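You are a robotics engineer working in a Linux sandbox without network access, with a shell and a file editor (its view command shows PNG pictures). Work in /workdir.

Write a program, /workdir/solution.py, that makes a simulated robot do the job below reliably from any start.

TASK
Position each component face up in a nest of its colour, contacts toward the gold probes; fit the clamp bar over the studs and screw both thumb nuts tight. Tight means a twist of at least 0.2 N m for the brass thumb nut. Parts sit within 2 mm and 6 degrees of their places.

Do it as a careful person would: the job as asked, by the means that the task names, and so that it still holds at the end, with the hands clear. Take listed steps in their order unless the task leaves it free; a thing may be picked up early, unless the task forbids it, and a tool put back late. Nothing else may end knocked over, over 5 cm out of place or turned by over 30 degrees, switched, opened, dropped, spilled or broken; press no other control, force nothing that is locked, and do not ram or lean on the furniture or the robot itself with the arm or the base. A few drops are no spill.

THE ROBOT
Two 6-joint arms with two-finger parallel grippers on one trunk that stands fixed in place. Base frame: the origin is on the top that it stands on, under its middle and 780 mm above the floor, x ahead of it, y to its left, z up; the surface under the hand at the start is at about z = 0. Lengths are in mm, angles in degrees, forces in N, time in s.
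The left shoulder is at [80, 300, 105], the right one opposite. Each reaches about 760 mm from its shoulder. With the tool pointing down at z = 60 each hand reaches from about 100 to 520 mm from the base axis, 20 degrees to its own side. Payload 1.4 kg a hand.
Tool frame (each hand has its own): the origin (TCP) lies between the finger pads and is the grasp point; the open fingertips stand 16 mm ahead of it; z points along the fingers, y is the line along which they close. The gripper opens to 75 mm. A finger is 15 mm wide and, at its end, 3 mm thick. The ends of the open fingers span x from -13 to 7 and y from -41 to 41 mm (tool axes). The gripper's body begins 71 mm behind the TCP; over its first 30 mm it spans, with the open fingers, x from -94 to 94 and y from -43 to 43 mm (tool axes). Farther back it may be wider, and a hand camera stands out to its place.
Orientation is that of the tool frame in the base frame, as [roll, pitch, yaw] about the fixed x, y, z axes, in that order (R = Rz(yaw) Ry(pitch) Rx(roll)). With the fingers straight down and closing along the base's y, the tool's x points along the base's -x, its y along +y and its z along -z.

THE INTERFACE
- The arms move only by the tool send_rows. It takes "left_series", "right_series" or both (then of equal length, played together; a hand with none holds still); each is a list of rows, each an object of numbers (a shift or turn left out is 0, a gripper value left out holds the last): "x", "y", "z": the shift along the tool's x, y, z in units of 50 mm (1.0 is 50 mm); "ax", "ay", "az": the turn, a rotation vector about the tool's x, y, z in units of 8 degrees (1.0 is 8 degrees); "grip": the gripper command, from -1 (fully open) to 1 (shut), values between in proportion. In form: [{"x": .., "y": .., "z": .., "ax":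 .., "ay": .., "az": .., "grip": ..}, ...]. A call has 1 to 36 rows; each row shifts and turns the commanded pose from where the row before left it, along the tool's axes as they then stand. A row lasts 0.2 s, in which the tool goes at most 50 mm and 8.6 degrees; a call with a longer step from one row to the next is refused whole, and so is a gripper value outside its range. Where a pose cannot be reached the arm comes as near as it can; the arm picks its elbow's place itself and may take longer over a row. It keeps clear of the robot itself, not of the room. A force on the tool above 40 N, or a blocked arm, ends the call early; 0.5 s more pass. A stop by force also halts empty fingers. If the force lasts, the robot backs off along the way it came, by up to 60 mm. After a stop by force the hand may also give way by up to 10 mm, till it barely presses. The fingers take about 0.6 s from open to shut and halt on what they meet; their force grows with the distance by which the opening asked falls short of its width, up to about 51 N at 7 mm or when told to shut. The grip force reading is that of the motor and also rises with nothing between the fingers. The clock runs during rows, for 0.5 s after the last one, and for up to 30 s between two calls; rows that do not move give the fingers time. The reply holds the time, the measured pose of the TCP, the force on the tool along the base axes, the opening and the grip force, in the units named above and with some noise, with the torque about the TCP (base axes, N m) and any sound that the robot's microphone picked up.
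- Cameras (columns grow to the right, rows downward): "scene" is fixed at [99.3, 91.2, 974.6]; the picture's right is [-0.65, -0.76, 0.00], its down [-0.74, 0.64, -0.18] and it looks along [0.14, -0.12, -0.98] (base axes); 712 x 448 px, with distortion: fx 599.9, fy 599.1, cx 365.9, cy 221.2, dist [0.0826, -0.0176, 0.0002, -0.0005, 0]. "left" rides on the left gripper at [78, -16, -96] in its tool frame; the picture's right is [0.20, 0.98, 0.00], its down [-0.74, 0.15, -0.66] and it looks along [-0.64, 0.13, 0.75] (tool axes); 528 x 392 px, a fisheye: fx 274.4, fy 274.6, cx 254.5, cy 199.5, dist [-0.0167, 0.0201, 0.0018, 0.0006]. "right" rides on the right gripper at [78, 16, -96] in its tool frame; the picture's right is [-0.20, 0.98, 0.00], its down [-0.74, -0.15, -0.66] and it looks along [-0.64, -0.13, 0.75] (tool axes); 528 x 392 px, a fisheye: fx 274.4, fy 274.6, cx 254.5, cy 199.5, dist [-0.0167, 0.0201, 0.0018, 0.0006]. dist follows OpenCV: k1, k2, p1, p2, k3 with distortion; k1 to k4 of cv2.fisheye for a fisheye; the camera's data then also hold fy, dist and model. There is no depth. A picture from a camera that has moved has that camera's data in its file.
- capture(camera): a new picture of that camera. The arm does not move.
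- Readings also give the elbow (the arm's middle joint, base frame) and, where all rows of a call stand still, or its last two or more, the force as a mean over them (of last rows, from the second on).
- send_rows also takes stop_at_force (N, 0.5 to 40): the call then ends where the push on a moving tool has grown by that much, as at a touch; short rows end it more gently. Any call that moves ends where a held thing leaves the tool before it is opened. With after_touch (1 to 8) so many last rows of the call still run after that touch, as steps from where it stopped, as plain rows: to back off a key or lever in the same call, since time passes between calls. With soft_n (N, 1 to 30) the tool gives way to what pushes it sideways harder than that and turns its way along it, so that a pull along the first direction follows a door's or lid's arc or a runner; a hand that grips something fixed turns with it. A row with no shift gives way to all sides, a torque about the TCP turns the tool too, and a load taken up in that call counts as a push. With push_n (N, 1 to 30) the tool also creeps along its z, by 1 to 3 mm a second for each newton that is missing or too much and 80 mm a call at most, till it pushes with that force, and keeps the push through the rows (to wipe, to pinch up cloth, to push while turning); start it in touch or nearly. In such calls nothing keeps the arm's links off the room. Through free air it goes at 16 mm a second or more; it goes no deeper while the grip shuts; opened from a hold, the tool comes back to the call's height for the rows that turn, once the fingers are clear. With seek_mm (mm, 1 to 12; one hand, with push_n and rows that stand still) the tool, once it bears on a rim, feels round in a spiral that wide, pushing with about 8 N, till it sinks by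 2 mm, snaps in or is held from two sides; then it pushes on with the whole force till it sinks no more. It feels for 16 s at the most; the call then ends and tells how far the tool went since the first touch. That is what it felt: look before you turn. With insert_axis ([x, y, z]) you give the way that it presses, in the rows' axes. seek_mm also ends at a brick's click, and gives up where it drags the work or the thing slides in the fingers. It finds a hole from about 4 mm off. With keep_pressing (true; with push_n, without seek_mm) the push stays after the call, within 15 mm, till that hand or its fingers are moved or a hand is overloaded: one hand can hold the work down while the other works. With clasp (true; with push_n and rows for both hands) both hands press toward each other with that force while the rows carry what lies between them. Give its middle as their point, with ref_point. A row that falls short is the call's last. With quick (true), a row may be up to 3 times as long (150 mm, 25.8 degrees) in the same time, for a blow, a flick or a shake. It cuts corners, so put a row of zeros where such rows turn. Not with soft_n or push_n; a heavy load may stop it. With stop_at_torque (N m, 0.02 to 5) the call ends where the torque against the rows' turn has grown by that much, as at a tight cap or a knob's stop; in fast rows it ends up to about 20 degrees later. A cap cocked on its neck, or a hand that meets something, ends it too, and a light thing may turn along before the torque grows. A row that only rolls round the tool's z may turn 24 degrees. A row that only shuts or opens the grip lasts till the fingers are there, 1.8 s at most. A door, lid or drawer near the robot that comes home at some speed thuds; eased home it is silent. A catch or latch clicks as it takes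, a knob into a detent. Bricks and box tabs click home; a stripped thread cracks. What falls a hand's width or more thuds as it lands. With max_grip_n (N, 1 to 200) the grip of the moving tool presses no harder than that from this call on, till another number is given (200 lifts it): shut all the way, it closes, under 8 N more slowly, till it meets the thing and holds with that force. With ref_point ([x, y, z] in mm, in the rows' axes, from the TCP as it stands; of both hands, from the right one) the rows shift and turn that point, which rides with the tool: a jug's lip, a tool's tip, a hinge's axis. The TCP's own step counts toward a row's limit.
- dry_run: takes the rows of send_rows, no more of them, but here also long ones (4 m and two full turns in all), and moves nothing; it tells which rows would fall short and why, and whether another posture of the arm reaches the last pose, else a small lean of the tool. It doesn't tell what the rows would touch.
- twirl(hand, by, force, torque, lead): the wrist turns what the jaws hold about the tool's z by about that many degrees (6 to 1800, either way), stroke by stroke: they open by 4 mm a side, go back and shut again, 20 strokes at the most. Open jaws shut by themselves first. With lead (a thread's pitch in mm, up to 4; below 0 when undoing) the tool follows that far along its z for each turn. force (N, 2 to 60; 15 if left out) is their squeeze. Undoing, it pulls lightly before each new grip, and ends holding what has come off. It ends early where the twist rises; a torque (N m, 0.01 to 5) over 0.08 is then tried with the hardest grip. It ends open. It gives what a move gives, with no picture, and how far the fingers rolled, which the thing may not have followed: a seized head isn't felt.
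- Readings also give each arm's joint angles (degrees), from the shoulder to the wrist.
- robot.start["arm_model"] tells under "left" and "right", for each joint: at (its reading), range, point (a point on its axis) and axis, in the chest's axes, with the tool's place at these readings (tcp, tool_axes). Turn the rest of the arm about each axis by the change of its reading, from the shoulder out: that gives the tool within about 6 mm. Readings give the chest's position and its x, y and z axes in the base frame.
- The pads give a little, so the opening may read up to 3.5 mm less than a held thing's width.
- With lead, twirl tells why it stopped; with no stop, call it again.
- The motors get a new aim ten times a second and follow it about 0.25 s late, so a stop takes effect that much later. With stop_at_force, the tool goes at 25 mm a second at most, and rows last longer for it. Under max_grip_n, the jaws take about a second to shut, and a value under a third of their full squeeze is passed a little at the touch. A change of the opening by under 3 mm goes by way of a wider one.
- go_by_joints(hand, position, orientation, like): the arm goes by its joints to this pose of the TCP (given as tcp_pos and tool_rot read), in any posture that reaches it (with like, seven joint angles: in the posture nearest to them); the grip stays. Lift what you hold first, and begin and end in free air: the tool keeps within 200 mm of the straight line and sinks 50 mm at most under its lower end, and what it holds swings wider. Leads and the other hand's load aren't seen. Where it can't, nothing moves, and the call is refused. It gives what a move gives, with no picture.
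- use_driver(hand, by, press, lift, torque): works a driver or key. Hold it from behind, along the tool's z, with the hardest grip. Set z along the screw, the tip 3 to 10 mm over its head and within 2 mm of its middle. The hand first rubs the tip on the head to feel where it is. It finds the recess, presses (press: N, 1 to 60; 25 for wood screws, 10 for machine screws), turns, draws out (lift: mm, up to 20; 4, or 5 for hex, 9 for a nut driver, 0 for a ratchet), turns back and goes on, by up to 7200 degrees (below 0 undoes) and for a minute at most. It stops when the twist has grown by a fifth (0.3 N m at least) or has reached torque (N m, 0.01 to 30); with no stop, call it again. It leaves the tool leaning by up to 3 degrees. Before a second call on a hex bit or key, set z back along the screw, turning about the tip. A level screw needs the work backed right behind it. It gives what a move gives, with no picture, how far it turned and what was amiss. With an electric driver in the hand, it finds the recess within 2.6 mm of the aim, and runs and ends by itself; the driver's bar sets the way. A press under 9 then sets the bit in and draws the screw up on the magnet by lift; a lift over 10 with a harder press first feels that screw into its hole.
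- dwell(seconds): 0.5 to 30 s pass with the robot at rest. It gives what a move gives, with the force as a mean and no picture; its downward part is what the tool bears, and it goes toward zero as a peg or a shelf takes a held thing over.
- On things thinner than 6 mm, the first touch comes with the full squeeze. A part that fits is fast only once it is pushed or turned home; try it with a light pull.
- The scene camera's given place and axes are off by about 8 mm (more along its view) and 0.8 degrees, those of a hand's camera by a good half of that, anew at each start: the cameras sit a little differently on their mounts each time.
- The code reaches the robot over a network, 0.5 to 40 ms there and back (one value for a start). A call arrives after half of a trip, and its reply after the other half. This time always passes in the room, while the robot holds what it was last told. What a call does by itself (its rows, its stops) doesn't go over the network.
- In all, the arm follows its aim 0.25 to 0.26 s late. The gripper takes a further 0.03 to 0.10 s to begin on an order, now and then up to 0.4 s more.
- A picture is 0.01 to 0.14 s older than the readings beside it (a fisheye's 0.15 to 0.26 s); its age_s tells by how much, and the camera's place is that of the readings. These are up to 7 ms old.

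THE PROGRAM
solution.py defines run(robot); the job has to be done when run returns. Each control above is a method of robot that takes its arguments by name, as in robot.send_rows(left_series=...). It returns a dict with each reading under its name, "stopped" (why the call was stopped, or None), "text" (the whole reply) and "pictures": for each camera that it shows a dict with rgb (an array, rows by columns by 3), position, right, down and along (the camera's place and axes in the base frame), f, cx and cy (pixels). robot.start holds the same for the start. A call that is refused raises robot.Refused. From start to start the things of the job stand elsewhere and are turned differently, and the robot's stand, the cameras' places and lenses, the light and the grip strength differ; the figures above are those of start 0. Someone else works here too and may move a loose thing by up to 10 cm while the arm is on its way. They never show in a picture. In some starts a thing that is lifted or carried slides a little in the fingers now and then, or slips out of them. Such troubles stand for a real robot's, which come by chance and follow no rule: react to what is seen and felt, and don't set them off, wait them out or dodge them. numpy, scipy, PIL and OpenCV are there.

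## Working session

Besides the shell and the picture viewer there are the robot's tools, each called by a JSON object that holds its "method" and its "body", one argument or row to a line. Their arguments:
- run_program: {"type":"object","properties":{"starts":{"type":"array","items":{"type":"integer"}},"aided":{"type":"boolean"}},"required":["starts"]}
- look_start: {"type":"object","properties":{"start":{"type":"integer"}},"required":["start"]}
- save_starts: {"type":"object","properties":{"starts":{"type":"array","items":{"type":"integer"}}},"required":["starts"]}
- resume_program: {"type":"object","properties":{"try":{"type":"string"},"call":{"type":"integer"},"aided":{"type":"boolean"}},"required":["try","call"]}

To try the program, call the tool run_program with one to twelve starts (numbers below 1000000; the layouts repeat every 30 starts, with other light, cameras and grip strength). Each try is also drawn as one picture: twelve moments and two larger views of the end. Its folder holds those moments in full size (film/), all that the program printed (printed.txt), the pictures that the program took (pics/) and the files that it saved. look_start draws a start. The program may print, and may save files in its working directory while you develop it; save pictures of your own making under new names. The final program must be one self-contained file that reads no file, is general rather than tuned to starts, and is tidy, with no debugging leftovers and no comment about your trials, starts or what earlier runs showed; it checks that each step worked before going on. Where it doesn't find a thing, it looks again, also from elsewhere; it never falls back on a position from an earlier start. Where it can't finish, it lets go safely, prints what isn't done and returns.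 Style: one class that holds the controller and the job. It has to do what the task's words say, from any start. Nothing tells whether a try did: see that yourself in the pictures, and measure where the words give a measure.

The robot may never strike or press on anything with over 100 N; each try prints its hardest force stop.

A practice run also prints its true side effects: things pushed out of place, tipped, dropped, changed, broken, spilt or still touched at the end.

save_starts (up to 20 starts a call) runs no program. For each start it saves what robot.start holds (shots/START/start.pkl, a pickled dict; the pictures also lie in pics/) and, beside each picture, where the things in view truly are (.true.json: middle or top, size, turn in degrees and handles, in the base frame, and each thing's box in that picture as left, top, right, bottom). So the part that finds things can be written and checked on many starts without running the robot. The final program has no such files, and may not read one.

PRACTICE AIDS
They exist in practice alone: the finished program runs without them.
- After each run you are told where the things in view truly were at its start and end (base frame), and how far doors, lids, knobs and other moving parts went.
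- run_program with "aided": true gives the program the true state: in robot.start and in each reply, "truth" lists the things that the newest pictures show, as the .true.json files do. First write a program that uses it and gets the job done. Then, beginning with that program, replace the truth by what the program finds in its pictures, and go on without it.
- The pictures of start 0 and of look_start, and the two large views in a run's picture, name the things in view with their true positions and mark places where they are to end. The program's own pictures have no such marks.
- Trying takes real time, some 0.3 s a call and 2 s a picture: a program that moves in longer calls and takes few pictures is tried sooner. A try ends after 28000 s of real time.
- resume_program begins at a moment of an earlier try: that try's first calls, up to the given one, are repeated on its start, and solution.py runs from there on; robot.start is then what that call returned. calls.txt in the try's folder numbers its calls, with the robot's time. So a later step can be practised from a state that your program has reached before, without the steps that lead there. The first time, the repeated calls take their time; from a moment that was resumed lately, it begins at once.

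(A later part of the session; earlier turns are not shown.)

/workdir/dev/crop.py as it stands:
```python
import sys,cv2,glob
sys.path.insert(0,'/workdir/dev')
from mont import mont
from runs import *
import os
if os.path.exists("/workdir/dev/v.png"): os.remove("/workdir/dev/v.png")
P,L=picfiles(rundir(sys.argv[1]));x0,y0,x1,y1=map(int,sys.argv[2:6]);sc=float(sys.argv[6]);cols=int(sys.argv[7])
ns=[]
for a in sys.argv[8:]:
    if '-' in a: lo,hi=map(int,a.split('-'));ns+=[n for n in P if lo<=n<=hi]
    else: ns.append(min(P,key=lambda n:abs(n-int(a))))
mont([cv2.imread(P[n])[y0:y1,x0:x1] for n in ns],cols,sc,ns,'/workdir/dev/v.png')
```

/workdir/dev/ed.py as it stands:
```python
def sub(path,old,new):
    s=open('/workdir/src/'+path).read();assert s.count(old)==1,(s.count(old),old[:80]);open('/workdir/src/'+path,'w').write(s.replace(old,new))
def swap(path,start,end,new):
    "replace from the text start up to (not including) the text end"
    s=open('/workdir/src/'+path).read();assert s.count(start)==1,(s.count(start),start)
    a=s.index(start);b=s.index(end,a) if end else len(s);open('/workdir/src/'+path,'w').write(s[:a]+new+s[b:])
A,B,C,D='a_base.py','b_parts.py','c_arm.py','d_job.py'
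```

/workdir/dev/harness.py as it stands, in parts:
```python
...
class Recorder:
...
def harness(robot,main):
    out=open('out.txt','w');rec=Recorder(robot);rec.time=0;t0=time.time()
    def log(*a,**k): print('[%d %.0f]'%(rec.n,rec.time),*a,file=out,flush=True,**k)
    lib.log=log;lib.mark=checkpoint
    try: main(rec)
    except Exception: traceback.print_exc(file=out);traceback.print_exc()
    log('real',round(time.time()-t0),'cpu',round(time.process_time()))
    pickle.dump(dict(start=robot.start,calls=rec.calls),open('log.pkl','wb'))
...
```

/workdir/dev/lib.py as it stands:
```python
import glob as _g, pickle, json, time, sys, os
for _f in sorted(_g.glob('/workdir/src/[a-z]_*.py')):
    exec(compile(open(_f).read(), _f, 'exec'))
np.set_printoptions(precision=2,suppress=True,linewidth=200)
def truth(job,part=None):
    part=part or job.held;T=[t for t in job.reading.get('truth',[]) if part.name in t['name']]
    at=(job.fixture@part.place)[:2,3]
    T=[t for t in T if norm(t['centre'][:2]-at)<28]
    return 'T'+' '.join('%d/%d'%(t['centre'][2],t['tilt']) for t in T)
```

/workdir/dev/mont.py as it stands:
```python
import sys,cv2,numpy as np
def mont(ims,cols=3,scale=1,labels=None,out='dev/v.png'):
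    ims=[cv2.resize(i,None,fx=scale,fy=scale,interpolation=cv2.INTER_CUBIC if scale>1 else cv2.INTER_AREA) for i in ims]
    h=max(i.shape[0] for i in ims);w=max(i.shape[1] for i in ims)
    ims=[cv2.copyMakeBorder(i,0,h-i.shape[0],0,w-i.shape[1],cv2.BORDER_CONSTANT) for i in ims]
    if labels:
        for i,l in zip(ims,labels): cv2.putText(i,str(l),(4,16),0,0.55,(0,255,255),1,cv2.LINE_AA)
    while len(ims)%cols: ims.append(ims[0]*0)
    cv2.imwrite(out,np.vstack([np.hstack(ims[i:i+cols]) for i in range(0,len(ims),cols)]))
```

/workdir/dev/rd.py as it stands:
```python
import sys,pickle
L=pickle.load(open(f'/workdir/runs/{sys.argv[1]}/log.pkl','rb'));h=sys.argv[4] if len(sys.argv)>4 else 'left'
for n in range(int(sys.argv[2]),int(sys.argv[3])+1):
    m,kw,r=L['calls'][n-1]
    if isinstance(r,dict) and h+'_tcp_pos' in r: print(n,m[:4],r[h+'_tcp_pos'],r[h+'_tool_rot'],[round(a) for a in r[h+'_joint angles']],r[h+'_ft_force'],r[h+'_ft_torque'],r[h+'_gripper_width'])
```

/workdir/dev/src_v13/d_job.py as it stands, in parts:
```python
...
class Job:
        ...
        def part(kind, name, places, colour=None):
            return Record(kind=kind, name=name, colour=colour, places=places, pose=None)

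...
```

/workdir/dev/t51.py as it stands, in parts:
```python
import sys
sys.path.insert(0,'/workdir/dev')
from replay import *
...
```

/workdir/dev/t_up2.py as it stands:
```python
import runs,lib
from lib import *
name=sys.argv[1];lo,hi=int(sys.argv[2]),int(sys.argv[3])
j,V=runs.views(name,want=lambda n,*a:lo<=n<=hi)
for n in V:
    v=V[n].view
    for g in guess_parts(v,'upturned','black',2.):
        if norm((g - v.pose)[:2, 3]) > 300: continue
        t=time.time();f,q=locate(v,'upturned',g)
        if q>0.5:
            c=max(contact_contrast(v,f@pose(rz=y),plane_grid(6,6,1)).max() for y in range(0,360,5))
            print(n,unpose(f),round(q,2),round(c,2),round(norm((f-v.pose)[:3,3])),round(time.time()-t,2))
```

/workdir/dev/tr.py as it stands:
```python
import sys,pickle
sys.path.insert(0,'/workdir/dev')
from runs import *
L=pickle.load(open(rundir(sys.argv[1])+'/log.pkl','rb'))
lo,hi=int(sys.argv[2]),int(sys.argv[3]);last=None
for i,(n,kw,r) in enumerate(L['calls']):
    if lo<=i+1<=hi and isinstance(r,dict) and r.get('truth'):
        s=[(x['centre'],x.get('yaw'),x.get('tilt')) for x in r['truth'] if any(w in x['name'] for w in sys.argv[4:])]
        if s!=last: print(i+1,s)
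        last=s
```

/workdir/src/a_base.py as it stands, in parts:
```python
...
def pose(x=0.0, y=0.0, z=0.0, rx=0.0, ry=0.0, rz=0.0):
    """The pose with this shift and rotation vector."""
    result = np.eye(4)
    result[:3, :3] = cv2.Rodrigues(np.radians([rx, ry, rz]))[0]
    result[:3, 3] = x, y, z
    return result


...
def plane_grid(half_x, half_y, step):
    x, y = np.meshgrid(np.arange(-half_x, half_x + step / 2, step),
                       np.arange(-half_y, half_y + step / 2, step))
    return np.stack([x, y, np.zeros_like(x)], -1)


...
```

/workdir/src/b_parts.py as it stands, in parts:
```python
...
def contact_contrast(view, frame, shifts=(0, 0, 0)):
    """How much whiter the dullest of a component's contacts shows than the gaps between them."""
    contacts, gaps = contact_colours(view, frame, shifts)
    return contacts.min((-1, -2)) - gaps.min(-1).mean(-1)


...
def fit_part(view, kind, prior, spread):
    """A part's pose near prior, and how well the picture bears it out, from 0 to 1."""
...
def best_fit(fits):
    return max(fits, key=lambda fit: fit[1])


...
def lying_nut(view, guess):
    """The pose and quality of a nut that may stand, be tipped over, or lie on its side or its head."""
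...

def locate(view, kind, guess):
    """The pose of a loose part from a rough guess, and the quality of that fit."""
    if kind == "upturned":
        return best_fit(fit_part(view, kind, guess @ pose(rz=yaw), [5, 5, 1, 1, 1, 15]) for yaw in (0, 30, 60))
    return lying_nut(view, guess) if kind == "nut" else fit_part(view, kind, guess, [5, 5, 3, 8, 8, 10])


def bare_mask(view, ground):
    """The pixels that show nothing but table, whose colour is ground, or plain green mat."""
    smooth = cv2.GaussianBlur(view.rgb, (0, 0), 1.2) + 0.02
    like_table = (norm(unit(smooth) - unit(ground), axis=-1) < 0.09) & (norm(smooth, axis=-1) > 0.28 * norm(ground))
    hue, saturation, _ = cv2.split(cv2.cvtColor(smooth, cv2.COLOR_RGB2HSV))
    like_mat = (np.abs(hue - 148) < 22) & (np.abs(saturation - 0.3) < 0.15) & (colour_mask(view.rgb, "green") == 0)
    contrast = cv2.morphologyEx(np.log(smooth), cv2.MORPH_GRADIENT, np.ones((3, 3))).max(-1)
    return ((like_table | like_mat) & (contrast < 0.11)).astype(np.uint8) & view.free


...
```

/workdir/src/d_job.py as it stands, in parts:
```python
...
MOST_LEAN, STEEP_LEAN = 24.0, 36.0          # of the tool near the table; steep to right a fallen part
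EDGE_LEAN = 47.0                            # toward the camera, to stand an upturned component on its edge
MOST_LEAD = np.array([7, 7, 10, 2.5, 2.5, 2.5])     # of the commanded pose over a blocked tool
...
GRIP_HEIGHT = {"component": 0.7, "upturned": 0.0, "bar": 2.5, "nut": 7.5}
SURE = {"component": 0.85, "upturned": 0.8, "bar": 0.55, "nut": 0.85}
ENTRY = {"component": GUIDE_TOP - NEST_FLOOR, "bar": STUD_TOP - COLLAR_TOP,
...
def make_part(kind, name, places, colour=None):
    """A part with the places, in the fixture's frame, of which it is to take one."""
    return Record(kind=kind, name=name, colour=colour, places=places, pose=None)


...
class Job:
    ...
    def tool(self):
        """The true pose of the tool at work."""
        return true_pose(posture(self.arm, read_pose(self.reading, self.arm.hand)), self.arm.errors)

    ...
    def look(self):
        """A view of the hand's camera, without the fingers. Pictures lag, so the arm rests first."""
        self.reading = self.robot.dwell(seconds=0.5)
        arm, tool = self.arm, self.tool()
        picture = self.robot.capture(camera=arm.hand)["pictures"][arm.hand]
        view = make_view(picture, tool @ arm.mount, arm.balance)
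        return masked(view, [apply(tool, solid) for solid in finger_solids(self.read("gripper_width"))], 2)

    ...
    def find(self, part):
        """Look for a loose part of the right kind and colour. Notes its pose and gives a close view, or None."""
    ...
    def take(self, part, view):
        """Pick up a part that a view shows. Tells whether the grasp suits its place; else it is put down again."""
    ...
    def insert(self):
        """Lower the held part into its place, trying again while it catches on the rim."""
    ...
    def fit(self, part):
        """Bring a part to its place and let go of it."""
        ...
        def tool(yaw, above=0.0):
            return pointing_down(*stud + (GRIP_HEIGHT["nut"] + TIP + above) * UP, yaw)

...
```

```bash
cd /workdir/dev && python3 - <<'E'
from ed import *
swap(B,'def locate(view, kind, guess):','def bare_mask','''def lying_upturned(view, guess):
    """The pose and quality of a component that lies face down; black parts that show contacts are none."""
    found, quality = best_fit(fit_part(view, "upturned", guess @ pose(rz=yaw), [5, 5, 0.5, 0.3, 0.3, 15])
                              for yaw in (0, 30, 60))
    contrast = [contact_contrast(view, found @ pose(rz=yaw), plane_grid(6, 6, 1)) for yaw in range(0, 360, 5)]
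    return found, quality * (np.max(contrast) < 0.15)


def locate(view, kind, guess):
    """The pose of a loose part from a rough guess, and the quality of that fit."""
    if kind in ("nut", "upturned"):
        return lying_nut(view, guess) if kind == "nut" else lying_upturned(view, guess)
    return fit_part(view, kind, guess, [5, 5, 3, 8, 8, 10])


''')
sub(D,'"upturned": 0.8,','"upturned": 0.65,')
E
python3 t_up2.py 046_start54 300 350
cat > flips.py <<'E'
import sys
sys.path.insert(0,'/workdir/dev')
from harness import *
from lib import np,pose,inv
class Flipper(lib.Job):
    "practice hook: lays the first component(s) face down before the job begins on them"
    todo=1;last=1
    def track(s,part):
        if not hasattr(part,'real'): return super().track(part)
        real=part.real;spin=inv(real.pose)@part.pose
        super().track(real);part.pose=real.pose@spin
    def tell(s,what):
        lib.log('  TRUTH',what,[(t['name'],t['centre'],t['tilt']) for t in s.reading.get('truth',[]) if 'component' in t['name'] and t['tilt']>10])
    def tip_over(s,part):
        s.look();s.tell('edge');super().tip_over(part);s.look();s.tell('tipped')
    def fetch(s,part):
        if s.todo and part.kind=='component' and not hasattr(part,'flipped'):
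            view=s.find(part);fake=lib.make_part('upturned','fake',[],'black');fake.real=part;fake.pose=part.pose
            s.take(fake,view);s.todo-=1;part.flipped=True
            s.upturned.pose=s.tool()@fake.in_hand;part.pose=s.upturned.pose;lib.log('FLIPPED')
        super().fetch(part)
    def steps(s):
        return super().steps()[:s.last]
def flipper(todo,last):
    Flipper.todo,Flipper.last=todo,last
    return lambda robot:Flipper(robot).run()
E
cat > /workdir/solution.py <<'E'
import sys
sys.path.insert(0,'/workdir/dev')
from flips import *
def run(robot): harness(robot,flipper(1,1))
E
```

```text
307 [289.91  85.24   0.34   0.15   0.23  -0.11] 0.73 0.08 217 0.44
311 [294.33  82.48  -0.45  -0.1    0.87  -2.85] 0.59 0.09 242 0.43
318 [291.45  82.89   0.27  -0.41   0.21  -3.54] 0.73 0.1 222 0.43
321 [291.41  84.47   0.71  -0.13   0.12  -2.59] 0.72 0.1 212 0.44
324 [293.09  84.31   0.19  -0.23   0.31  -0.96] 0.67 0.08 193 0.46
338 [298.74  80.23  -0.85  -0.13   1.14  -5.83] 0.56 0.1 271 0.41
342 [295.04  84.02  -0.49  -1.05   0.65  -4.57] 0.57 0.1 240 0.41
349 [295.4   83.3   -0.3   -0.95   0.63  -4.58] 0.58 0.1 240 0.41
```

{"method": "run_program", "body": {
  "starts": [30,33,37,41],
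  "aided": true
}}

```text
start 30: the program ran to its end; ended at 132 s after 112 calls; force stops 0; side effects: none; picture: runs/048_start30/film.png
truly, at the start (base frame, mm): test fixture middle [195.0, -64.0, 28.0], turned -155.0 degrees; red component middle [162.0, 88.0, 7.0], turned -66.0 degrees; blue component middle [266.0, 123.0, 7.0], turned 92.0 degrees; yellow component middle [419.0, 104.0, 3.0], turned -121.0 degrees; blue component middle [282.0, 189.0, 7.0], turned 135.0 degrees; yellow component middle [335.0, -41.0, 3.0], turned 7.0 degrees; red component middle [343.0, 32.0, 3.0], turned 76.0 degrees; clamp bar middle [340.0, 148.0, 9.0], turned -90.0 degrees; brass thumb nut middle [209.0, 194.0, 13.0], turned 56.0 degrees; brass thumb nut middle [163.0, 253.0, 9.0], turned 4.0 degrees; second near bristle tuft middle [414.0, -238.0, 115.0], turned to -0.0 degrees (shut 0.0, open 50.0); finished component middle [308.0, -375.0, 27.0], turned -89.0 degrees; second near bristle tips middle [414.0, -238.0, 147.0], slid to -0.0 (shut 0.0, open 28.0); finished component middle [351.0, -375.0, 27.0], turned -90.0 degrees; parts scale tare button middle [464.0, 345.0, 19.0], slid to -0.0 (shut 0.0, open 2.0); good bin middle [310.0, 310.0, 30.0], turned -88.0 degrees
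truly, at the end (base frame, mm): test fixture middle [195.0, -64.0, 28.0], turned -155.0 degrees; red component middle [162.0, 88.0, 7.0], turned -66.0 degrees; blue component middle [266.0, 123.0, 7.0], turned 92.0 degrees; yellow component middle [419.0, 104.0, 3.0], turned -121.0 degrees; blue component middle [282.0, 189.0, 7.0], turned 135.0 degrees; yellow component middle [335.0, -41.0, 3.0], turned 7.0 degrees; red component middle [224.0, -26.0, 29.0], turned 26.0 degrees; clamp bar middle [340.0, 148.0, 9.0], turned -90.0 degrees; brass thumb nut middle [209.0, 194.0, 13.0], turned 56.0 degrees; brass thumb nut middle [163.0, 253.0, 9.0], turned 4.0 degrees; finished component middle [265.0, -441.0, 10.0], turned -89.0 degrees; upper front blister tray middle [287.0, -441.0, 26.0], turned -90.0 degrees; hex key middle [175.0, -640.0, 3.0], turned -75.0 degrees; blister tray middle [287.0, -441.0, 9.0], turned -90.0 degrees; finished component middle [308.0, -441.0, 27.0], turned -88.0 degrees; reject bin middle [310.0, 440.0, 30.0], turned -90.0 degrees
truly, parts that move: second near bristle tuft turns from 0 (shut) to 50 (open) degrees: -0 at the start, -0 to -0 on the way, -0 at the end; second near bristle tips slides from 0 (shut) to 28 (open) mm: -0 at the start, -0 to -0 on the way, -0 at the end; parts scale tare button slides from 0 (shut) to 2 (open) mm: -0 at the start, -0 to -0 on the way, -0 at the end; first near bristle tuft turns from 0 (shut) to 50 (open) degrees: 0 at the start, 0 to 0 on the way, 0 at the end; first near bristle tips slides from 0 (shut) to 28 (open) mm: -0 at the start, -0 to -0 on the way, -0 at the end
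Done.

start 33: the program ran to its end; ended at 146 s after 122 calls; force stops 0; side effects: none; picture: runs/048_start33/film.png
truly, at the start (base frame, mm): test fixture middle [220.0, 100.0, 28.0], turned 0.0 degrees; red component middle [162.0, 288.0, 7.0], turned -66.0 degrees; blue component middle [197.0, 468.0, 3.0], turned -108.0 degrees; yellow component middle [200.0, 359.0, 7.0], turned -122.0 degrees; blue component middle [240.0, 273.0, 7.0], turned 49.0 degrees; yellow component middle [288.0, 263.0, 7.0], turned 106.0 degrees; red component middle [245.0, 316.0, 7.0], turned -84.0 degrees; clamp bar middle [340.0, 348.0, 9.0], turned -90.0 degrees; brass thumb nut middle [216.0, 189.0, 9.0], turned -174.0 degrees; brass thumb nut middle [348.0, 209.0, 9.0], turned -35.0 degrees; air hose middle [389.0, -333.0, 82.0]; finished component middle [394.0, -306.0, 27.0], turned -91.0 degrees; finished component middle [351.0, -307.0, 27.0], turned -90.0 degrees; finished component middle [351.0, -274.0, 27.0], turned -91.0 degrees; finished component middle [394.0, -240.0, 27.0], turned -88.0 degrees; raw component middle [418.0, 237.0, 7.0], turned -83.0 degrees
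truly, at the end (base frame, mm): test fixture middle [220.0, 100.0, 28.0], turned 0.0 degrees; red component middle [178.0, 78.0, 29.0], turned -180.0 degrees; blue component middle [197.0, 468.0, 3.0], turned -108.0 degrees; yellow component middle [200.0, 359.0, 7.0], turned -122.0 degrees; blue component middle [240.0, 273.0, 7.0], turned 49.0 degrees; yellow component middle [288.0, 263.0, 7.0], turned 106.0 degrees; red component middle [262.0, -72.0, 12.0], turned 179.0 degrees; clamp bar middle [340.0, 348.0, 9.0], turned -90.0 degrees; brass thumb nut middle [216.0, 189.0, 9.0], turned -174.0 degrees; brass thumb nut middle [348.0, 209.0, 9.0], turned -35.0 degrees; hex key middle [175.0, -440.0, 3.0], turned -75.0 degrees; pliers middle [167.0, -631.0, 8.0], turned -86.0 degrees; parts mat middle [250.0, 348.0, 2.0], turned -90.0 degrees; good bin middle [312.0, 518.0, 30.0], turned -93.0 degrees; pressure knob middle [300.0, -630.0, 112.0], turned to 200.0 degrees (shut 0.0, open 280.0); reject bin middle [310.0, 640.0, 30.0], turned -90.0 degrees
truly, parts that move: first near bristle tuft turns from 0 (shut) to 50 (open) degrees: 0 at the start, 0 to 0 on the way, -0 at the end; first near bristle tips slides from 0 (shut) to 28 (open) mm: -0 at the start, -0 to -0 on the way, -0 at the end; first left bristle tuft turns from 0 (shut) to 50 (open) degrees: 0 at the start, 0 to 0 on the way, 0 at the end; pressure knob turns from 0 (shut) to 280 (open) degrees: 200 at the start, 200 to 200 on the way, 200 at the end; second near bristle tuft turns from 0 (shut) to 50 (open) degrees: -0 at the start, -0 to -0 on the way, -0 at the end; second near bristle tips slides from 0 (shut) to 28 (open) mm: -0 at the start, -0 to -0 on the way, -0 at the end
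Done.

start 37: the program ran to its end; ended at 152 s after 130 calls; force stops 0; side effects: none; picture: runs/048_start37/film.png
truly, at the start (base frame, mm): test fixture middle [228.0, -89.0, 28.0], turned 126.0 degrees; red component middle [207.0, 50.0, 7.0], turned -148.0 degrees; blue component middle [187.0, 221.0, 7.0], turned -54.0 degrees; yellow component middle [170.0, 276.0, 3.0], turned -33.0 degrees; blue component middle [284.0, 76.0, 7.0], turned -63.0 degrees; yellow component middle [293.0, 196.0, 7.0], turned -14.0 degrees; red component middle [220.0, 148.0, 7.0], turned 122.0 degrees; clamp bar middle [340.0, 148.0, 9.0], turned -90.0 degrees; brass thumb nut middle [435.0, 102.0, 9.0], turned 167.0 degrees; brass thumb nut middle [289.0, 143.0, 13.0], turned -24.0 degrees; finished component middle [308.0, -375.0, 27.0], turned -89.0 degrees; second near bristle tuft middle [414.0, -238.0, 115.0], turned to -0.0 degrees (shut 0.0, open 50.0); second near bristle tips middle [414.0, -238.0, 147.0], slid to -0.0 (shut 0.0, open 28.0); finished component middle [351.0, -375.0, 27.0], turned -90.0 degrees; parts scale tare button middle [464.0, 345.0, 19.0], slid to -0.0 (shut 0.0, open 2.0); good bin middle [310.0, 310.0, 30.0], turned -88.0 degrees
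truly, at the end (base frame, mm): test fixture middle [228.0, -89.0, 28.0], turned 126.0 degrees; red component middle [185.0, -68.0, 29.0], turned 126.0 degrees; blue component middle [187.0, 221.0, 7.0], turned -54.0 degrees; yellow component middle [170.0, 276.0, 3.0], turned -33.0 degrees; blue component middle [284.0, 76.0, 7.0], turned -63.0 degrees; yellow component middle [293.0, 196.0, 7.0], turned -14.0 degrees; red component middle [140.0, -118.0, 3.0], turned -180.0 degrees; clamp bar middle [340.0, 148.0, 9.0], turned -90.0 degrees; brass thumb nut middle [435.0, 102.0, 9.0], turned 167.0 degrees; brass thumb nut middle [289.0, 143.0, 13.0], turned -24.0 degrees; hex key middle [175.0, -640.0, 3.0], turned -75.0 degrees; finished component middle [265.0, -441.0, 10.0], turned -89.0 degrees; reject bin middle [310.0, 440.0, 30.0], turned -90.0 degrees; upper front blister tray middle [287.0, -441.0, 26.0], turned -90.0 degrees; blister tray middle [287.0, -441.0, 9.0], turned -90.0 degrees; finished component middle [308.0, -441.0, 27.0], turned -88.0 degrees
truly, parts that move: second near bristle tuft turns from 0 (shut) to 50 (open) degrees: -0 at the start, -0 to -0 on the way, -0 at the end; second near bristle tips slides from 0 (shut) to 28 (open) mm: -0 at the start, -0 to -0 on the way, -0 at the end; parts scale tare button slides from 0 (shut) to 2 (open) mm: -0 at the start, -0 to -0 on the way, -0 at the end; first near bristle tuft turns from 0 (shut) to 50 (open) degrees: 0 at the start, 0 to 0 on the way, 0 at the end; first near bristle tips slides from 0 (shut) to 28 (open) mm: -0 at the start, -0 to -0 on the way, -0 at the end
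Done.

start 41: the program ran to its end; ended at 131 s after 115 calls; force stops 0; side effects: none; picture: runs/048_start41/film.png
truly, at the start (base frame, mm): test fixture middle [245.0, -26.0, 28.0], turned -76.0 degrees; red component middle [231.0, 339.0, 3.0], turned -63.0 degrees; blue component middle [228.0, 238.0, 7.0], turned 174.0 degrees; yellow component middle [234.0, 192.0, 7.0], turned -14.0 degrees; blue component middle [366.0, 0.0, 3.0], turned -114.0 degrees; yellow component middle [295.0, 119.0, 7.0], turned -96.0 degrees; red component middle [363.0, 68.0, 3.0], turned -179.0 degrees; clamp bar middle [390.0, 198.0, 9.0], turned -90.0 degrees; brass thumb nut middle [453.0, 158.0, 9.0], turned 61.0 degrees; brass thumb nut middle [326.0, 207.0, 13.0], turned 119.0 degrees; finished component middle [401.0, -325.0, 27.0], turned -90.0 degrees; finished component middle [358.0, -325.0, 27.0], turned -89.0 degrees; finished component middle [444.0, -324.0, 27.0], turned -90.0 degrees; finished component middle [401.0, -358.0, 27.0], turned -89.0 degrees; good bin middle [360.0, 360.0, 30.0], turned -88.0 degrees; finished component middle [444.0, -357.0, 27.0], turned -89.0 degrees
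truly, at the end (base frame, mm): test fixture middle [245.0, -26.0, 28.0], turned -76.0 degrees; red component middle [231.0, 339.0, 3.0], turned -63.0 degrees; blue component middle [228.0, 238.0, 7.0], turned 174.0 degrees; yellow component middle [234.0, 192.0, 7.0], turned -14.0 degrees; blue component middle [366.0, 0.0, 3.0], turned -114.0 degrees; yellow component middle [295.0, 119.0, 7.0], turned -96.0 degrees; red component middle [214.0, 10.0, 29.0], turned 103.0 degrees; clamp bar middle [390.0, 198.0, 9.0], turned -90.0 degrees; brass thumb nut middle [453.0, 158.0, 9.0], turned 61.0 degrees; brass thumb nut middle [326.0, 207.0, 13.0], turned 119.0 degrees; hex key middle [225.0, -590.0, 3.0], turned -75.0 degrees; finished component middle [315.0, -391.0, 10.0], turned -89.0 degrees; upper front blister tray middle [337.0, -391.0, 26.0], turned -90.0 degrees; blister tray middle [337.0, -391.0, 9.0], turned -90.0 degrees; reject bin middle [360.0, 490.0, 30.0], turned -90.0 degrees; finished component middle [358.0, -391.0, 27.0], turned -88.0 degrees
truly, parts that move: second near bristle tuft turns from 0 (shut) to 50 (open) degrees: -0 at the start, -0 to -0 on the way, -0 at the end; first near bristle tuft turns from 0 (shut) to 50 (open) degrees: 0 at the start, 0 to 0 on the way, 0 at the end; first near bristle tips slides from 0 (shut) to 28 (open) mm: -0 at the start, -0 to -0 on the way, -0 at the end; first left bristle tuft turns from 0 (shut) to 50 (open) degrees: 0 at the start, 0 to 0 on the way, 0 at the end
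Done.
```

```bash
cd /workdir && cp dev/built_v13.py solution.py; for s in 30 33 37 41; do echo == $s; sed -n '/CHECKPOINT cal/,$p' runs/048_start$s/out.txt | grep -v -e settle -e '^.* cal ' | cut -c1-170 | head -42; done
```

```text
== 30
[30 37] CHECKPOINT cal
[33 46]   lookout [347.34  31.78   2.27] left
[33 46]    cand [348.16  32.1   -2.21  -1.44   0.02 167.12] 0.95
[33 46]    cand [348.14  32.1   -2.19  -1.43   0.02 167.12] 0.95
[33 46]    cand [348.27  32.06  -2.4   -1.66  -0.15 167.2 ] 0.95
[33 46]   plan [('r', 0, 36.0, 0, 0, 0, 16, 0.68, (4, 0.5), None, -102), ('l', 270, 36.0, 0, 0, 0, 15, 1.35, (60, 0.96), None, -195)]
[33 46]   plan [('l', 90, 0, 0, 0, 0, 25, 0.31, (19, 0.6), None, -27), ('l', 90, -15, 0, 0, 0, 35, 0.41, (35, 0.8), None, -47), ('r', 270, -15, 0, 0, 0, 36, 0.43, (26, 0.
[34 46]   chosen ('l', 90, 0, 0, 0, 0, 25, 0.31, (19, 0.6), None, -27)
[38 50]   pick 1 [346.4   30.47  -1.51   0.52  -1.65 166.68] 0.94
[41 53]   pick 1 [345.61  29.6   -2.32   0.48  -0.31 167.19] 0.94
[44 55]   pick 1 [345.53  30.11  -2.02   0.07   0.24 166.9 ] 0.93
[46 58]   width 25.3 25.4
[47 60]    SYNC [-0.89  0.37 -3.76 -0.29 -0.2  -0.  ]
[49 60]   spot [145.  15.   0.  -0.  -0. -90.]
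[53 70]   blocked 0.0
[54 72]   lower [-1.06 -0.9  13.7 ] [0.6, -0.5, 0.3]
[55 74]   lower [-0.06  0.56  1.13] [0.6, -0.5, 3.3]
[57 76] FLIPPED
[61 80]   lookout [145.99  17.41  14.01] left
[61 80]    cand [ 145.33   14.56    0.07   -0.82    2.86 -179.3 ] 0.95
[61 80]    cand [167.35  85.47   1.46   1.21  -3.16  25.29] 0.94
[63 80]   plan []
[63 80]   plan [('l', 180, 0, 0, 0, 0, 32, 0.04, (11, 0.14), 20, 39), ('l', 0, 0, 0, 0, 0, 24, 0.04, (16, 0.2), 12, 38), ('r', 0, 0, 0, 0, 0, 20, 0.04, (16, 0.2), 20, 31)
[64 80]   chosen ('l', 180, 0, 0, 0, 0, 32, 0.04, (11, 0.14), 20, 39)
[68 86]   pick 1 [145.88  14.7   -0.64  -1.21   1.25 179.65] 0.94
[71 88]   pick 1 [145.4   15.27  -1.46  -0.55   1.34 179.56] 0.94
[74 90]   pick 1 [145.32  15.42  -2.92  -1.52   0.58 179.67] 0.92
[76 93]   width 23.1 24.1
[77 95]    SYNC [ 0.14 -0.53 -3.35  0.48 -0.19  0.1 ]
[81 99]    in hand [ 0.19  0.15  0.97 -0.05  0.2   0.26] 0.96 0.96 23.1
[81 99]    fixture [ 0.35  0.04 -0.49  0.22  0.02  0.04] 0.95 199
[81 99]   AIM 0
[85 103]    in hand [ 0.37  0.14  0.46 -0.27  0.47  0.04] 0.961 0.961 23.1
[85 103]    fixture [-1.55 -0.   -0.61  0.06  0.04 -0.17] 0.93 173
[85 103]     felt [3.98 2.02 2.38] [1.9, -1.1, 5.1] T32/0
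[85 103]     held [ 0.84 -0.18  0.04]
[88 105]    in hand [-0.79 -0.14 -1.03  0.02  0.85  0.15] 0.961 0.961 23.1
[88 105]    fixture [-0.3   0.25 -0.05  0.08  0.06  0.08] 0.96 190
[91 108]    in hand [-1.48 -0.33 -1.87  0.05  1.27  0.27] 0.962 0.962 23.1
[91 108]    fixture [ 0.17  0.23 -0.26  0.12  0.14 -0.02] 0.9 176
[96 112]    in hand [ 0.18 -0.19  0.39 -0.22 -0.36 -0.  ] 0.965 0.965 23.1
[96 112]    fixture [-0.38 -0.05 -0.57 -0.    0.02 -0.01] 0.89 168
== 33
[32 38] CHECKPOINT cal
[35 48]   lookout [236.59 330.4    2.05] left
[35 48]    cand [236.24 329.29   1.08   1.49  -1.21   6.59] 0.99
[35 48]    cand [236.22 329.28   1.13   1.52  -1.15   6.59] 0.99
[35 48]    cand [236.22 329.28   1.13   1.52  -1.15   6.59] 0.99
[35 48]   plan [('l', 90, 36.0, 0, 0, 0, 24, 0.22, (19, 0.26), None, -25), ('l', 270, 36.0, 0, 0, 0, 25, 0.49, (42, 0.62), None, -66), ('l', 0, 36.0, 0, 0, 0, 6, 1.45, (8
[36 48]   chosen ('l', 90, 36.0, 0, 0, 0, 24, 0.22, (19, 0.26), None, -25)
[40 52]   pick 1 [233.19 328.2    1.33   0.35   0.13   6.52] 0.99
[43 55]   pick 1 [233.76 328.55   1.68   0.61   0.56   6.25] 0.99
[46 57]   pick 1 [233.94 327.68   1.4    0.08   0.17   6.21] 0.98
[49 61]   width 25.4 23.3
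[51 63]   spot [280. -60.   0.   0.   0.   0.]
[54 71]   blocked 0.0
[55 73]   lower [ 0.05  0.28 13.3 ] [-0.4, -0.4, 0.8]
[56 75]   lower [ 0.44 -1.57  1.08] [0.2, 0.5, 2.2]
[60 78]   TRUTH edge [('red component', [286.0, -73.0, 12.0], 90)]
[66 86]   TRUTH tipped [('red component', [262.0, -72.0, 12.0], 90)]
[66 86] FLIPPED
[70 91]   lookout [268.07 -58.97  10.16] left
[70 91]   scene guesses [([150.0, 299.0], 0.88), ([701.0, 145.0], 0.92), ([694.0, 177.0], 0.93), ([693.0, 214.0], 0.94), ([694.0, 246.0], 0.96)]
[73 95]   lookout [149.93 299.44   2.04] left
[73 95]    cand [153.39 300.55   1.7    0.7   -1.92  24.27] 0.99
[73 95]    cand [153.39 300.55   1.7    0.68  -1.92  24.27] 0.99
[73 95]    cand [153.4  300.56   1.69   0.68  -1.96  24.27] 0.99
[75 95]   plan []
[75 95]   plan [('l', 0, 0, 0, 0, 0, 25, 0.09, (82, 0.33), 20, 32), ('l', 0, -15, 0, 0, 0, 20, 0.08, (80, 0.38), None, 2), ('l', 0, 15, 0, 0, 0, 22, 0.16, (87, 0.33), Non
[76 95]   chosen ('l', 0, 0, 0, 0, 0, 25, 0.09, (82, 0.33), 20, 32)
[80 100]   pick 1 [152.15 300.66   1.59  -0.29  -1.18  23.91] 0.99
[83 102]   pick 1 [153.29 300.23   1.62   0.62  -1.2   23.83] 0.98
[86 105]   pick 1 [153.31 300.2    1.61  -0.05  -1.08  24.34] 0.97
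[88 107]   width 23.2 23.3
[92 114]    in hand [ 0.73 -0.19 -0.33 -0.08 -0.57 -0.24] 0.973 0.973 23.2
[92 114]    fixture [-0.3  -1.27  0.93 -0.19  0.03 -0.14] 0.98 246
[92 114]   AIM 0
[96 118]    in hand [ 0.14  0.03 -0.34 -0.03  0.16 -0.32] 0.975 0.975 23.2
[96 118]    fixture [ 0.27 -1.45  0.58 -0.33 -0.13 -0.03] 0.94 216
[96 118]     felt [3.46 2.55 3.25] [0.6, -2.2, 7.9] T32/1
[96 118]     held [-0.1  -0.24  0.13]
[99 120]    in hand [ 0.3   0.05 -0.4   0.05 -0.14 -0.3 ] 0.972 0.972 23.2
[99 120]    fixture [-0.57 -1.49  1.43 -0.31 -0.03 -0.12] 0.95 217
[102 122]    in hand [ 0.34  0.11 -0.46 -0.06 -0.1  -0.13] 0.973 0.973 23.2
[102 122]    fixture [-0.38 -1.41  1.34 -0.3  -0.04 -0.14] 0.96 225
== 37
[33 39] CHECKPOINT cal
[36 47]   lookout [212.79 150.03   2.01] left
[36 47]    cand [ 212.22  153.84    0.7     0.31    1.26 -147.93] 0.99
[36 47]    cand [ 212.23  153.83    0.67    0.34    1.24 -147.93] 0.99
[36 47]    cand [ 212.23  153.83    0.67    0.33    1.24 -147.93] 0.99
[36 47]   plan [('l', 0, 36.0, 0, 0, 0, 32, 0.05, (67, 0.03), None, 1), ('l', 180, 36.0, 0, 0, 0, 16, 1.18, (0, 0.38), None, -169)]
[37 47]   chosen ('l', 0, 36.0, 0, 0, 0, 32, 0.05, (67, 0.03), None, 1)
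[41 53]   pick 1 [ 211.1   153.43    2.5    -0.56    0.59 -148.88] 0.99
[44 56]   pick 1 [ 210.45  153.33    2.94    0.65    0.61 -148.71] 0.99
[47 58]   pick 1 [ 210.83  154.29    3.47   -0.11    1.22 -148.27] 0.99
[49 61]   width 23.1 26.2
[50 62]    SYNC [ 0.88  0.72 -3.91 -0.08 -0.05 -0.09]
[52 63]   spot [ 130. -135.    0.   -0.   -0.  -90.]
[55 73]   blocked 0.0
[56 75]   lower [ 0.08 -1.14 13.82] [-0.7, 0.3, 1.0]
[57 76]   lower [ 0.2  -1.81  1.18] [-0.2, 0.3, 1.7]
[61 79]   TRUTH edge [('red component', [207.0, 50.0, 7.0], 12), ('red component', [140.0, -138.0, 13.0], 90)]
[62 81]    SYNC [-3.16  0.29 -2.43 -0.16 -0.12 -0.08]
[65 85] STOP None ['left hand out of reach, approached as far as the arm can: row 4 (row 4: joint 4 at its end (1 is at the shoulder); short by 6.0 mm and 1.0 degrees)']
[68 88]   TRUTH tipped [('red component', [207.0, 50.0, 7.0], 12), ('red component', [140.0, -118.0, 3.0], 180)]
[68 88] FLIPPED
[69 89]    SYNC [-2.25  0.6  -4.67 -0.06 -0.92  0.15]
[73 92]   lookout [ 128.72 -122.75   11.21] left
[73 92]   scene guesses [([198.0, 58.0], 0.68), ([693.0, 97.0], 0.98)]
[76 96]   lookout [198.28  57.91   2.3 ] left
[76 96]    cand [199.43  56.39   2.24  10.61   4.22 -57.64] 0.99
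[76 96]    cand [199.43  56.4    2.25  10.61   4.22 -57.64] 0.99
[76 96]    cand [199.44  56.42   2.23  10.93   4.49 -57.66] 0.99
[80 96]   plan []
[80 96]   plan [('l', 0, 0, 0, 0, 0, 19, 0.03, (8, 0.09), 19, 32), ('r', 180, 0, 0, 0, 0, 39, 0.05, (25, 0.22), 20, 22), ('l', 0, -15, 0, 0, 0, 36, 0.04, (15, 0.16), None
[81 96]   chosen ('l', 0, 0, 0, 0, 0, 19, 0.03, (8, 0.09), 19, 32)
[85 100]   pick 1 [197.99  57.24   2.73  11.42   5.11 -57.94] 0.99
[88 102]   pick 1 [197.7   56.54   1.9   11.25   4.67 -58.29] 0.98
[91 105]   pick 1 [197.26  56.53   2.6   10.6    5.2  -57.96] 0.98
[93 108]   width 23.1 21.0
[97 114]    in hand [ 1.2   0.   -2.25 -0.16 -0.21 -0.07] 0.964 0.964 23.1
[97 114]    fixture [ 0.27  1.64  0.13 -0.06  0.15 -0.19] 0.92 221
[97 114]   AIM 0
[101 118]    in hand [ 1.32  0.21 -2.05 -0.52  0.3   0.02] 0.966 0.966 23.1
[101 118]    fixture [-0.13  1.01 -0.33 -0.04  0.16  0.07] 0.89 208
[101 118]     felt [3.34 3.22 5.33] [-0.8, 1.7, 5.3] T32/1
[101 118]     held [-0.4 -0.   3.4]
== 41
[31 39] CHECKPOINT cal
[34 48]   lookout [372.24  52.42   2.14] left
[34 48]    cand [373.72  53.14  -1.14  -1.91  -0.4  -90.54] 0.99
[34 48]    cand [373.72  53.13  -1.14  -1.91  -0.4  -90.54] 0.99
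[34 48]    cand [373.72  53.13  -1.14  -1.92  -0.4  -90.54] 0.99
[34 48]   plan [('l', 180, 36.0, 0, 0, 0, 5, 0.94, (51, 0.48), None, -140)]
[34 48]   plan [('l', 0, 0, 0, 0, 0, 26, 0.02, (40, 0.14), None, 17), ('l', 0, -15, 0, 0, 0, 39, 0.03, (43, 0.2), None, 10), ('l', 90, -15, 0, 0, 0, 42, 0.08, (17, 0.38),
[35 48]   chosen ('l', 0, 0, 0, 0, 0, 26, 0.02, (40, 0.14), None, 17)
[39 53]   pick 1 [373.25  51.6   -1.44  -0.6   -0.37 -90.37] 0.99
[42 55]   pick 1 [372.92  51.44  -1.84  -0.65  -1.07 -90.12] 0.98
[45 57]   pick 1 [372.52  50.99  -1.48  -0.82  -1.21 -90.48] 0.98
[48 61]   width 23.2 21.1
[49 63]    SYNC [-2.02  1.04 -4.22 -0.32 -0.31 -0.11]
[51 64]   spot [145. -30.   0.  -0.  -0. -90.]
[55 69]   blocked 0.0
[56 71]   lower [ 0.48 -0.38 13.01] [0.5, -0.2, 0.8]
[57 73]   lower [-0.03 -0.15  1.66] [1.3, -0.1, 3.4]
[59 75] FLIPPED
[60 76]    SYNC [-1.5  -0.8  -3.05 -0.1  -0.32  0.1 ]
[64 79]   lookout [148.18 -28.56  13.09] left
[64 79]    cand [147.38 -31.52   0.11  -3.07  -0.61 -90.41] 0.99
[64 79]    cand [147.61 -31.99  -0.7   -3.14  -1.32 -90.49] 0.99
[64 79]    cand [147.59 -31.97  -0.65  -3.22  -1.28 -90.51] 0.99
[68 79]   plan []
[68 79]   plan [('l', 0, 0, 0, 0, 0, 30, 0.0, (20, 0.0), 20, 45), ('r', 180, 0, 0, 0, 0, 31, 0.0, (18, 0.02), 20, 37), ('l', 90, 0, 0, 0, 0, 32, 0.03, (19, 0.2), None, 16
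[69 79]   chosen ('l', 0, 0, 0, 0, 0, 30, 0.0, (20, 0.0), 20, 45)
[73 83]   pick 1 [146.08 -31.62   0.55  -1.89  -0.73 -90.2 ] 0.99
[76 86]   pick 1 [145.79 -31.79  -0.18  -0.88  -1.15 -90.1 ] 0.98
[79 88]   pick 1 [146.16 -31.52   0.43  -2.16  -1.06 -90.4 ] 0.98
[81 91]   width 23.2 21.2
[85 97]    in hand [ 0.97  0.12  0.5   0.16 -0.72 -0.39] 0.974 0.974 23.2
[85 97]    fixture [ 1.5   0.5   0.25  0.07 -0.3   0.13] 0.97 241
[85 97]   AIM 0
[89 101]    in hand [-0.22 -0.06  0.64  0.01 -1.6  -0.15] 0.964 0.964 23.2
[89 101]    fixture [ 1.3  -1.8   0.16 -0.05 -0.41  0.01] 0.89 205
[89 101]     felt [1.14 4.07 2.08] [0.3, -0.2, 6.0] T32/0
[89 101]     held [-0.16  0.05  0.08]
[92 103]    in hand [ 0.51  0.08 -0.7   0.19 -0.82 -0.33] 0.964 0.964 23.2
[92 103]    fixture [ 1.16 -1.14  0.79  0.01 -0.39  0.04] 0.91 213
[95 106]    in hand [ 0.4   0.11 -0.47  0.01 -0.76 -0.21] 0.966 0.966 23.2
[95 106]    fixture [ 1.18  0.23  0.59 -0.02 -0.44  0.2 ] 0.88 213
[100 110]    in hand [ 0.53  0.1  -0.49  0.09 -1.17 -0.25] 0.968 0.968 23.2
```

```bash
cd /workdir && python3 dev/rd.py 048_start33 54 67 left; python3 dev/tr.py 048_start33 54 67 "red component"; python3 dev/crop.py 048_start33 100 60 428 330 2 3 54 60 66 70
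```

```text
55 send [270.8, -77.8, 38.7] [-169.4, 45.6, -167.5] [72, 24, 0, 102, 34, 133, 72] [-0.4, -0.4, 0.8] [0.02, 0.0, -0.02] 25.4
56 send [271.2, -79.7, 26.3] [-169.6, 45.9, -167.6] [72, 25, 0, 103, 32, 133, 72] [0.2, 0.5, 2.2] [0.03, 0.02, -0.05] 25.4
57 send [271.5, -79.3, 25.2] [-169.8, 45.9, -167.7] [72, 25, 0, 103, 32, 133, 72] [-1.1, 1.1, 0.6] [0.04, 0.02, 0.04] 38.3
58 send [260.2, -78.1, 30.5] [-170.9, 45.6, -168.6] [73, 25, 0, 102, 36, 134, 74] [0.5, -0.8, -1.7] [-0.01, 0.01, 0.0] 38.3
59 dwel [260.2, -78.1, 30.5] [-170.9, 45.6, -168.6] [73, 25, 0, 102, 36, 134, 74] [-0.2, -0.2, -1.0] [0.0, 0.04, -0.02] 38.3
61 send [260.9, -76.0, 90.9] [-171.2, 45.6, -168.8] [73, 21, 0, 93, 48, 134, 74] [0.0, 0.6, -1.5] [-0.03, -0.04, 0.02] 38.3
62 send [303.9, -77.1, 98.6] [-175.8, 1.5, -173.1] [52, 44, 0, 50, 82, 89, 59] [-3.1, 1.9, -2.1] [0.0, -0.03, 0.03] 10.6
63 send [303.9, -78.2, 40.0] [-178.1, -0.3, -173.2] [52, 47, 0, 58, 73, 89, 59] [-0.9, 0.0, 0.9] [0.05, 0.03, 0.03] 10.6
64 send [269.9, -75.7, 31.0] [-179.3, -0.9, -173.4] [55, 42, 0, 68, 69, 89, 62] [1.9, -2.5, 0.5] [0.04, 0.04, -0.01] 10.6
65 dwel [269.9, -75.6, 30.8] [-179.4, -1.0, -173.4] [55, 42, 0, 68, 69, 89, 62] [1.0, -2.3, -0.1] [-0.01, 0.01, -0.03] 10.6
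67 send [269.7, -74.4, 93.3] [-179.2, -0.9, -173.4] [55, 42, 0, 55, 83, 89, 62] [0.0, 2.1, -1.0] [-0.03, 0.0, 0.01] 10.6
54 [([162.0, 288.0, 7.0], -66.0, 0), ([286.0, -69.0, 86.0], 175.0, 84)]
55 [([162.0, 288.0, 7.0], -66.0, 0), ([286.0, -71.0, 24.0], 179.0, 84)]
56 [([162.0, 288.0, 7.0], -66.0, 0), ([287.0, -73.0, 12.0], 177.0, 85)]
57 [([162.0, 288.0, 7.0], -66.0, 0), ([286.0, -73.0, 12.0], -180.0, 90)]
64 [([162.0, 288.0, 7.0], -66.0, 0), ([262.0, -72.0, 12.0], 177.0, 90)]
65 [([162.0, 288.0, 7.0], -66.0, 0), ([262.0, -72.0, 12.0], -2.0, 90)]
66 [([162.0, 288.0, 7.0], -66.0, 0), ([262.0, -72.0, 12.0], -3.0, 90)]
67 [([162.0, 288.0, 7.0], -66.0, 0), ([262.0, -72.0, 12.0], 179.0, 90)]
```

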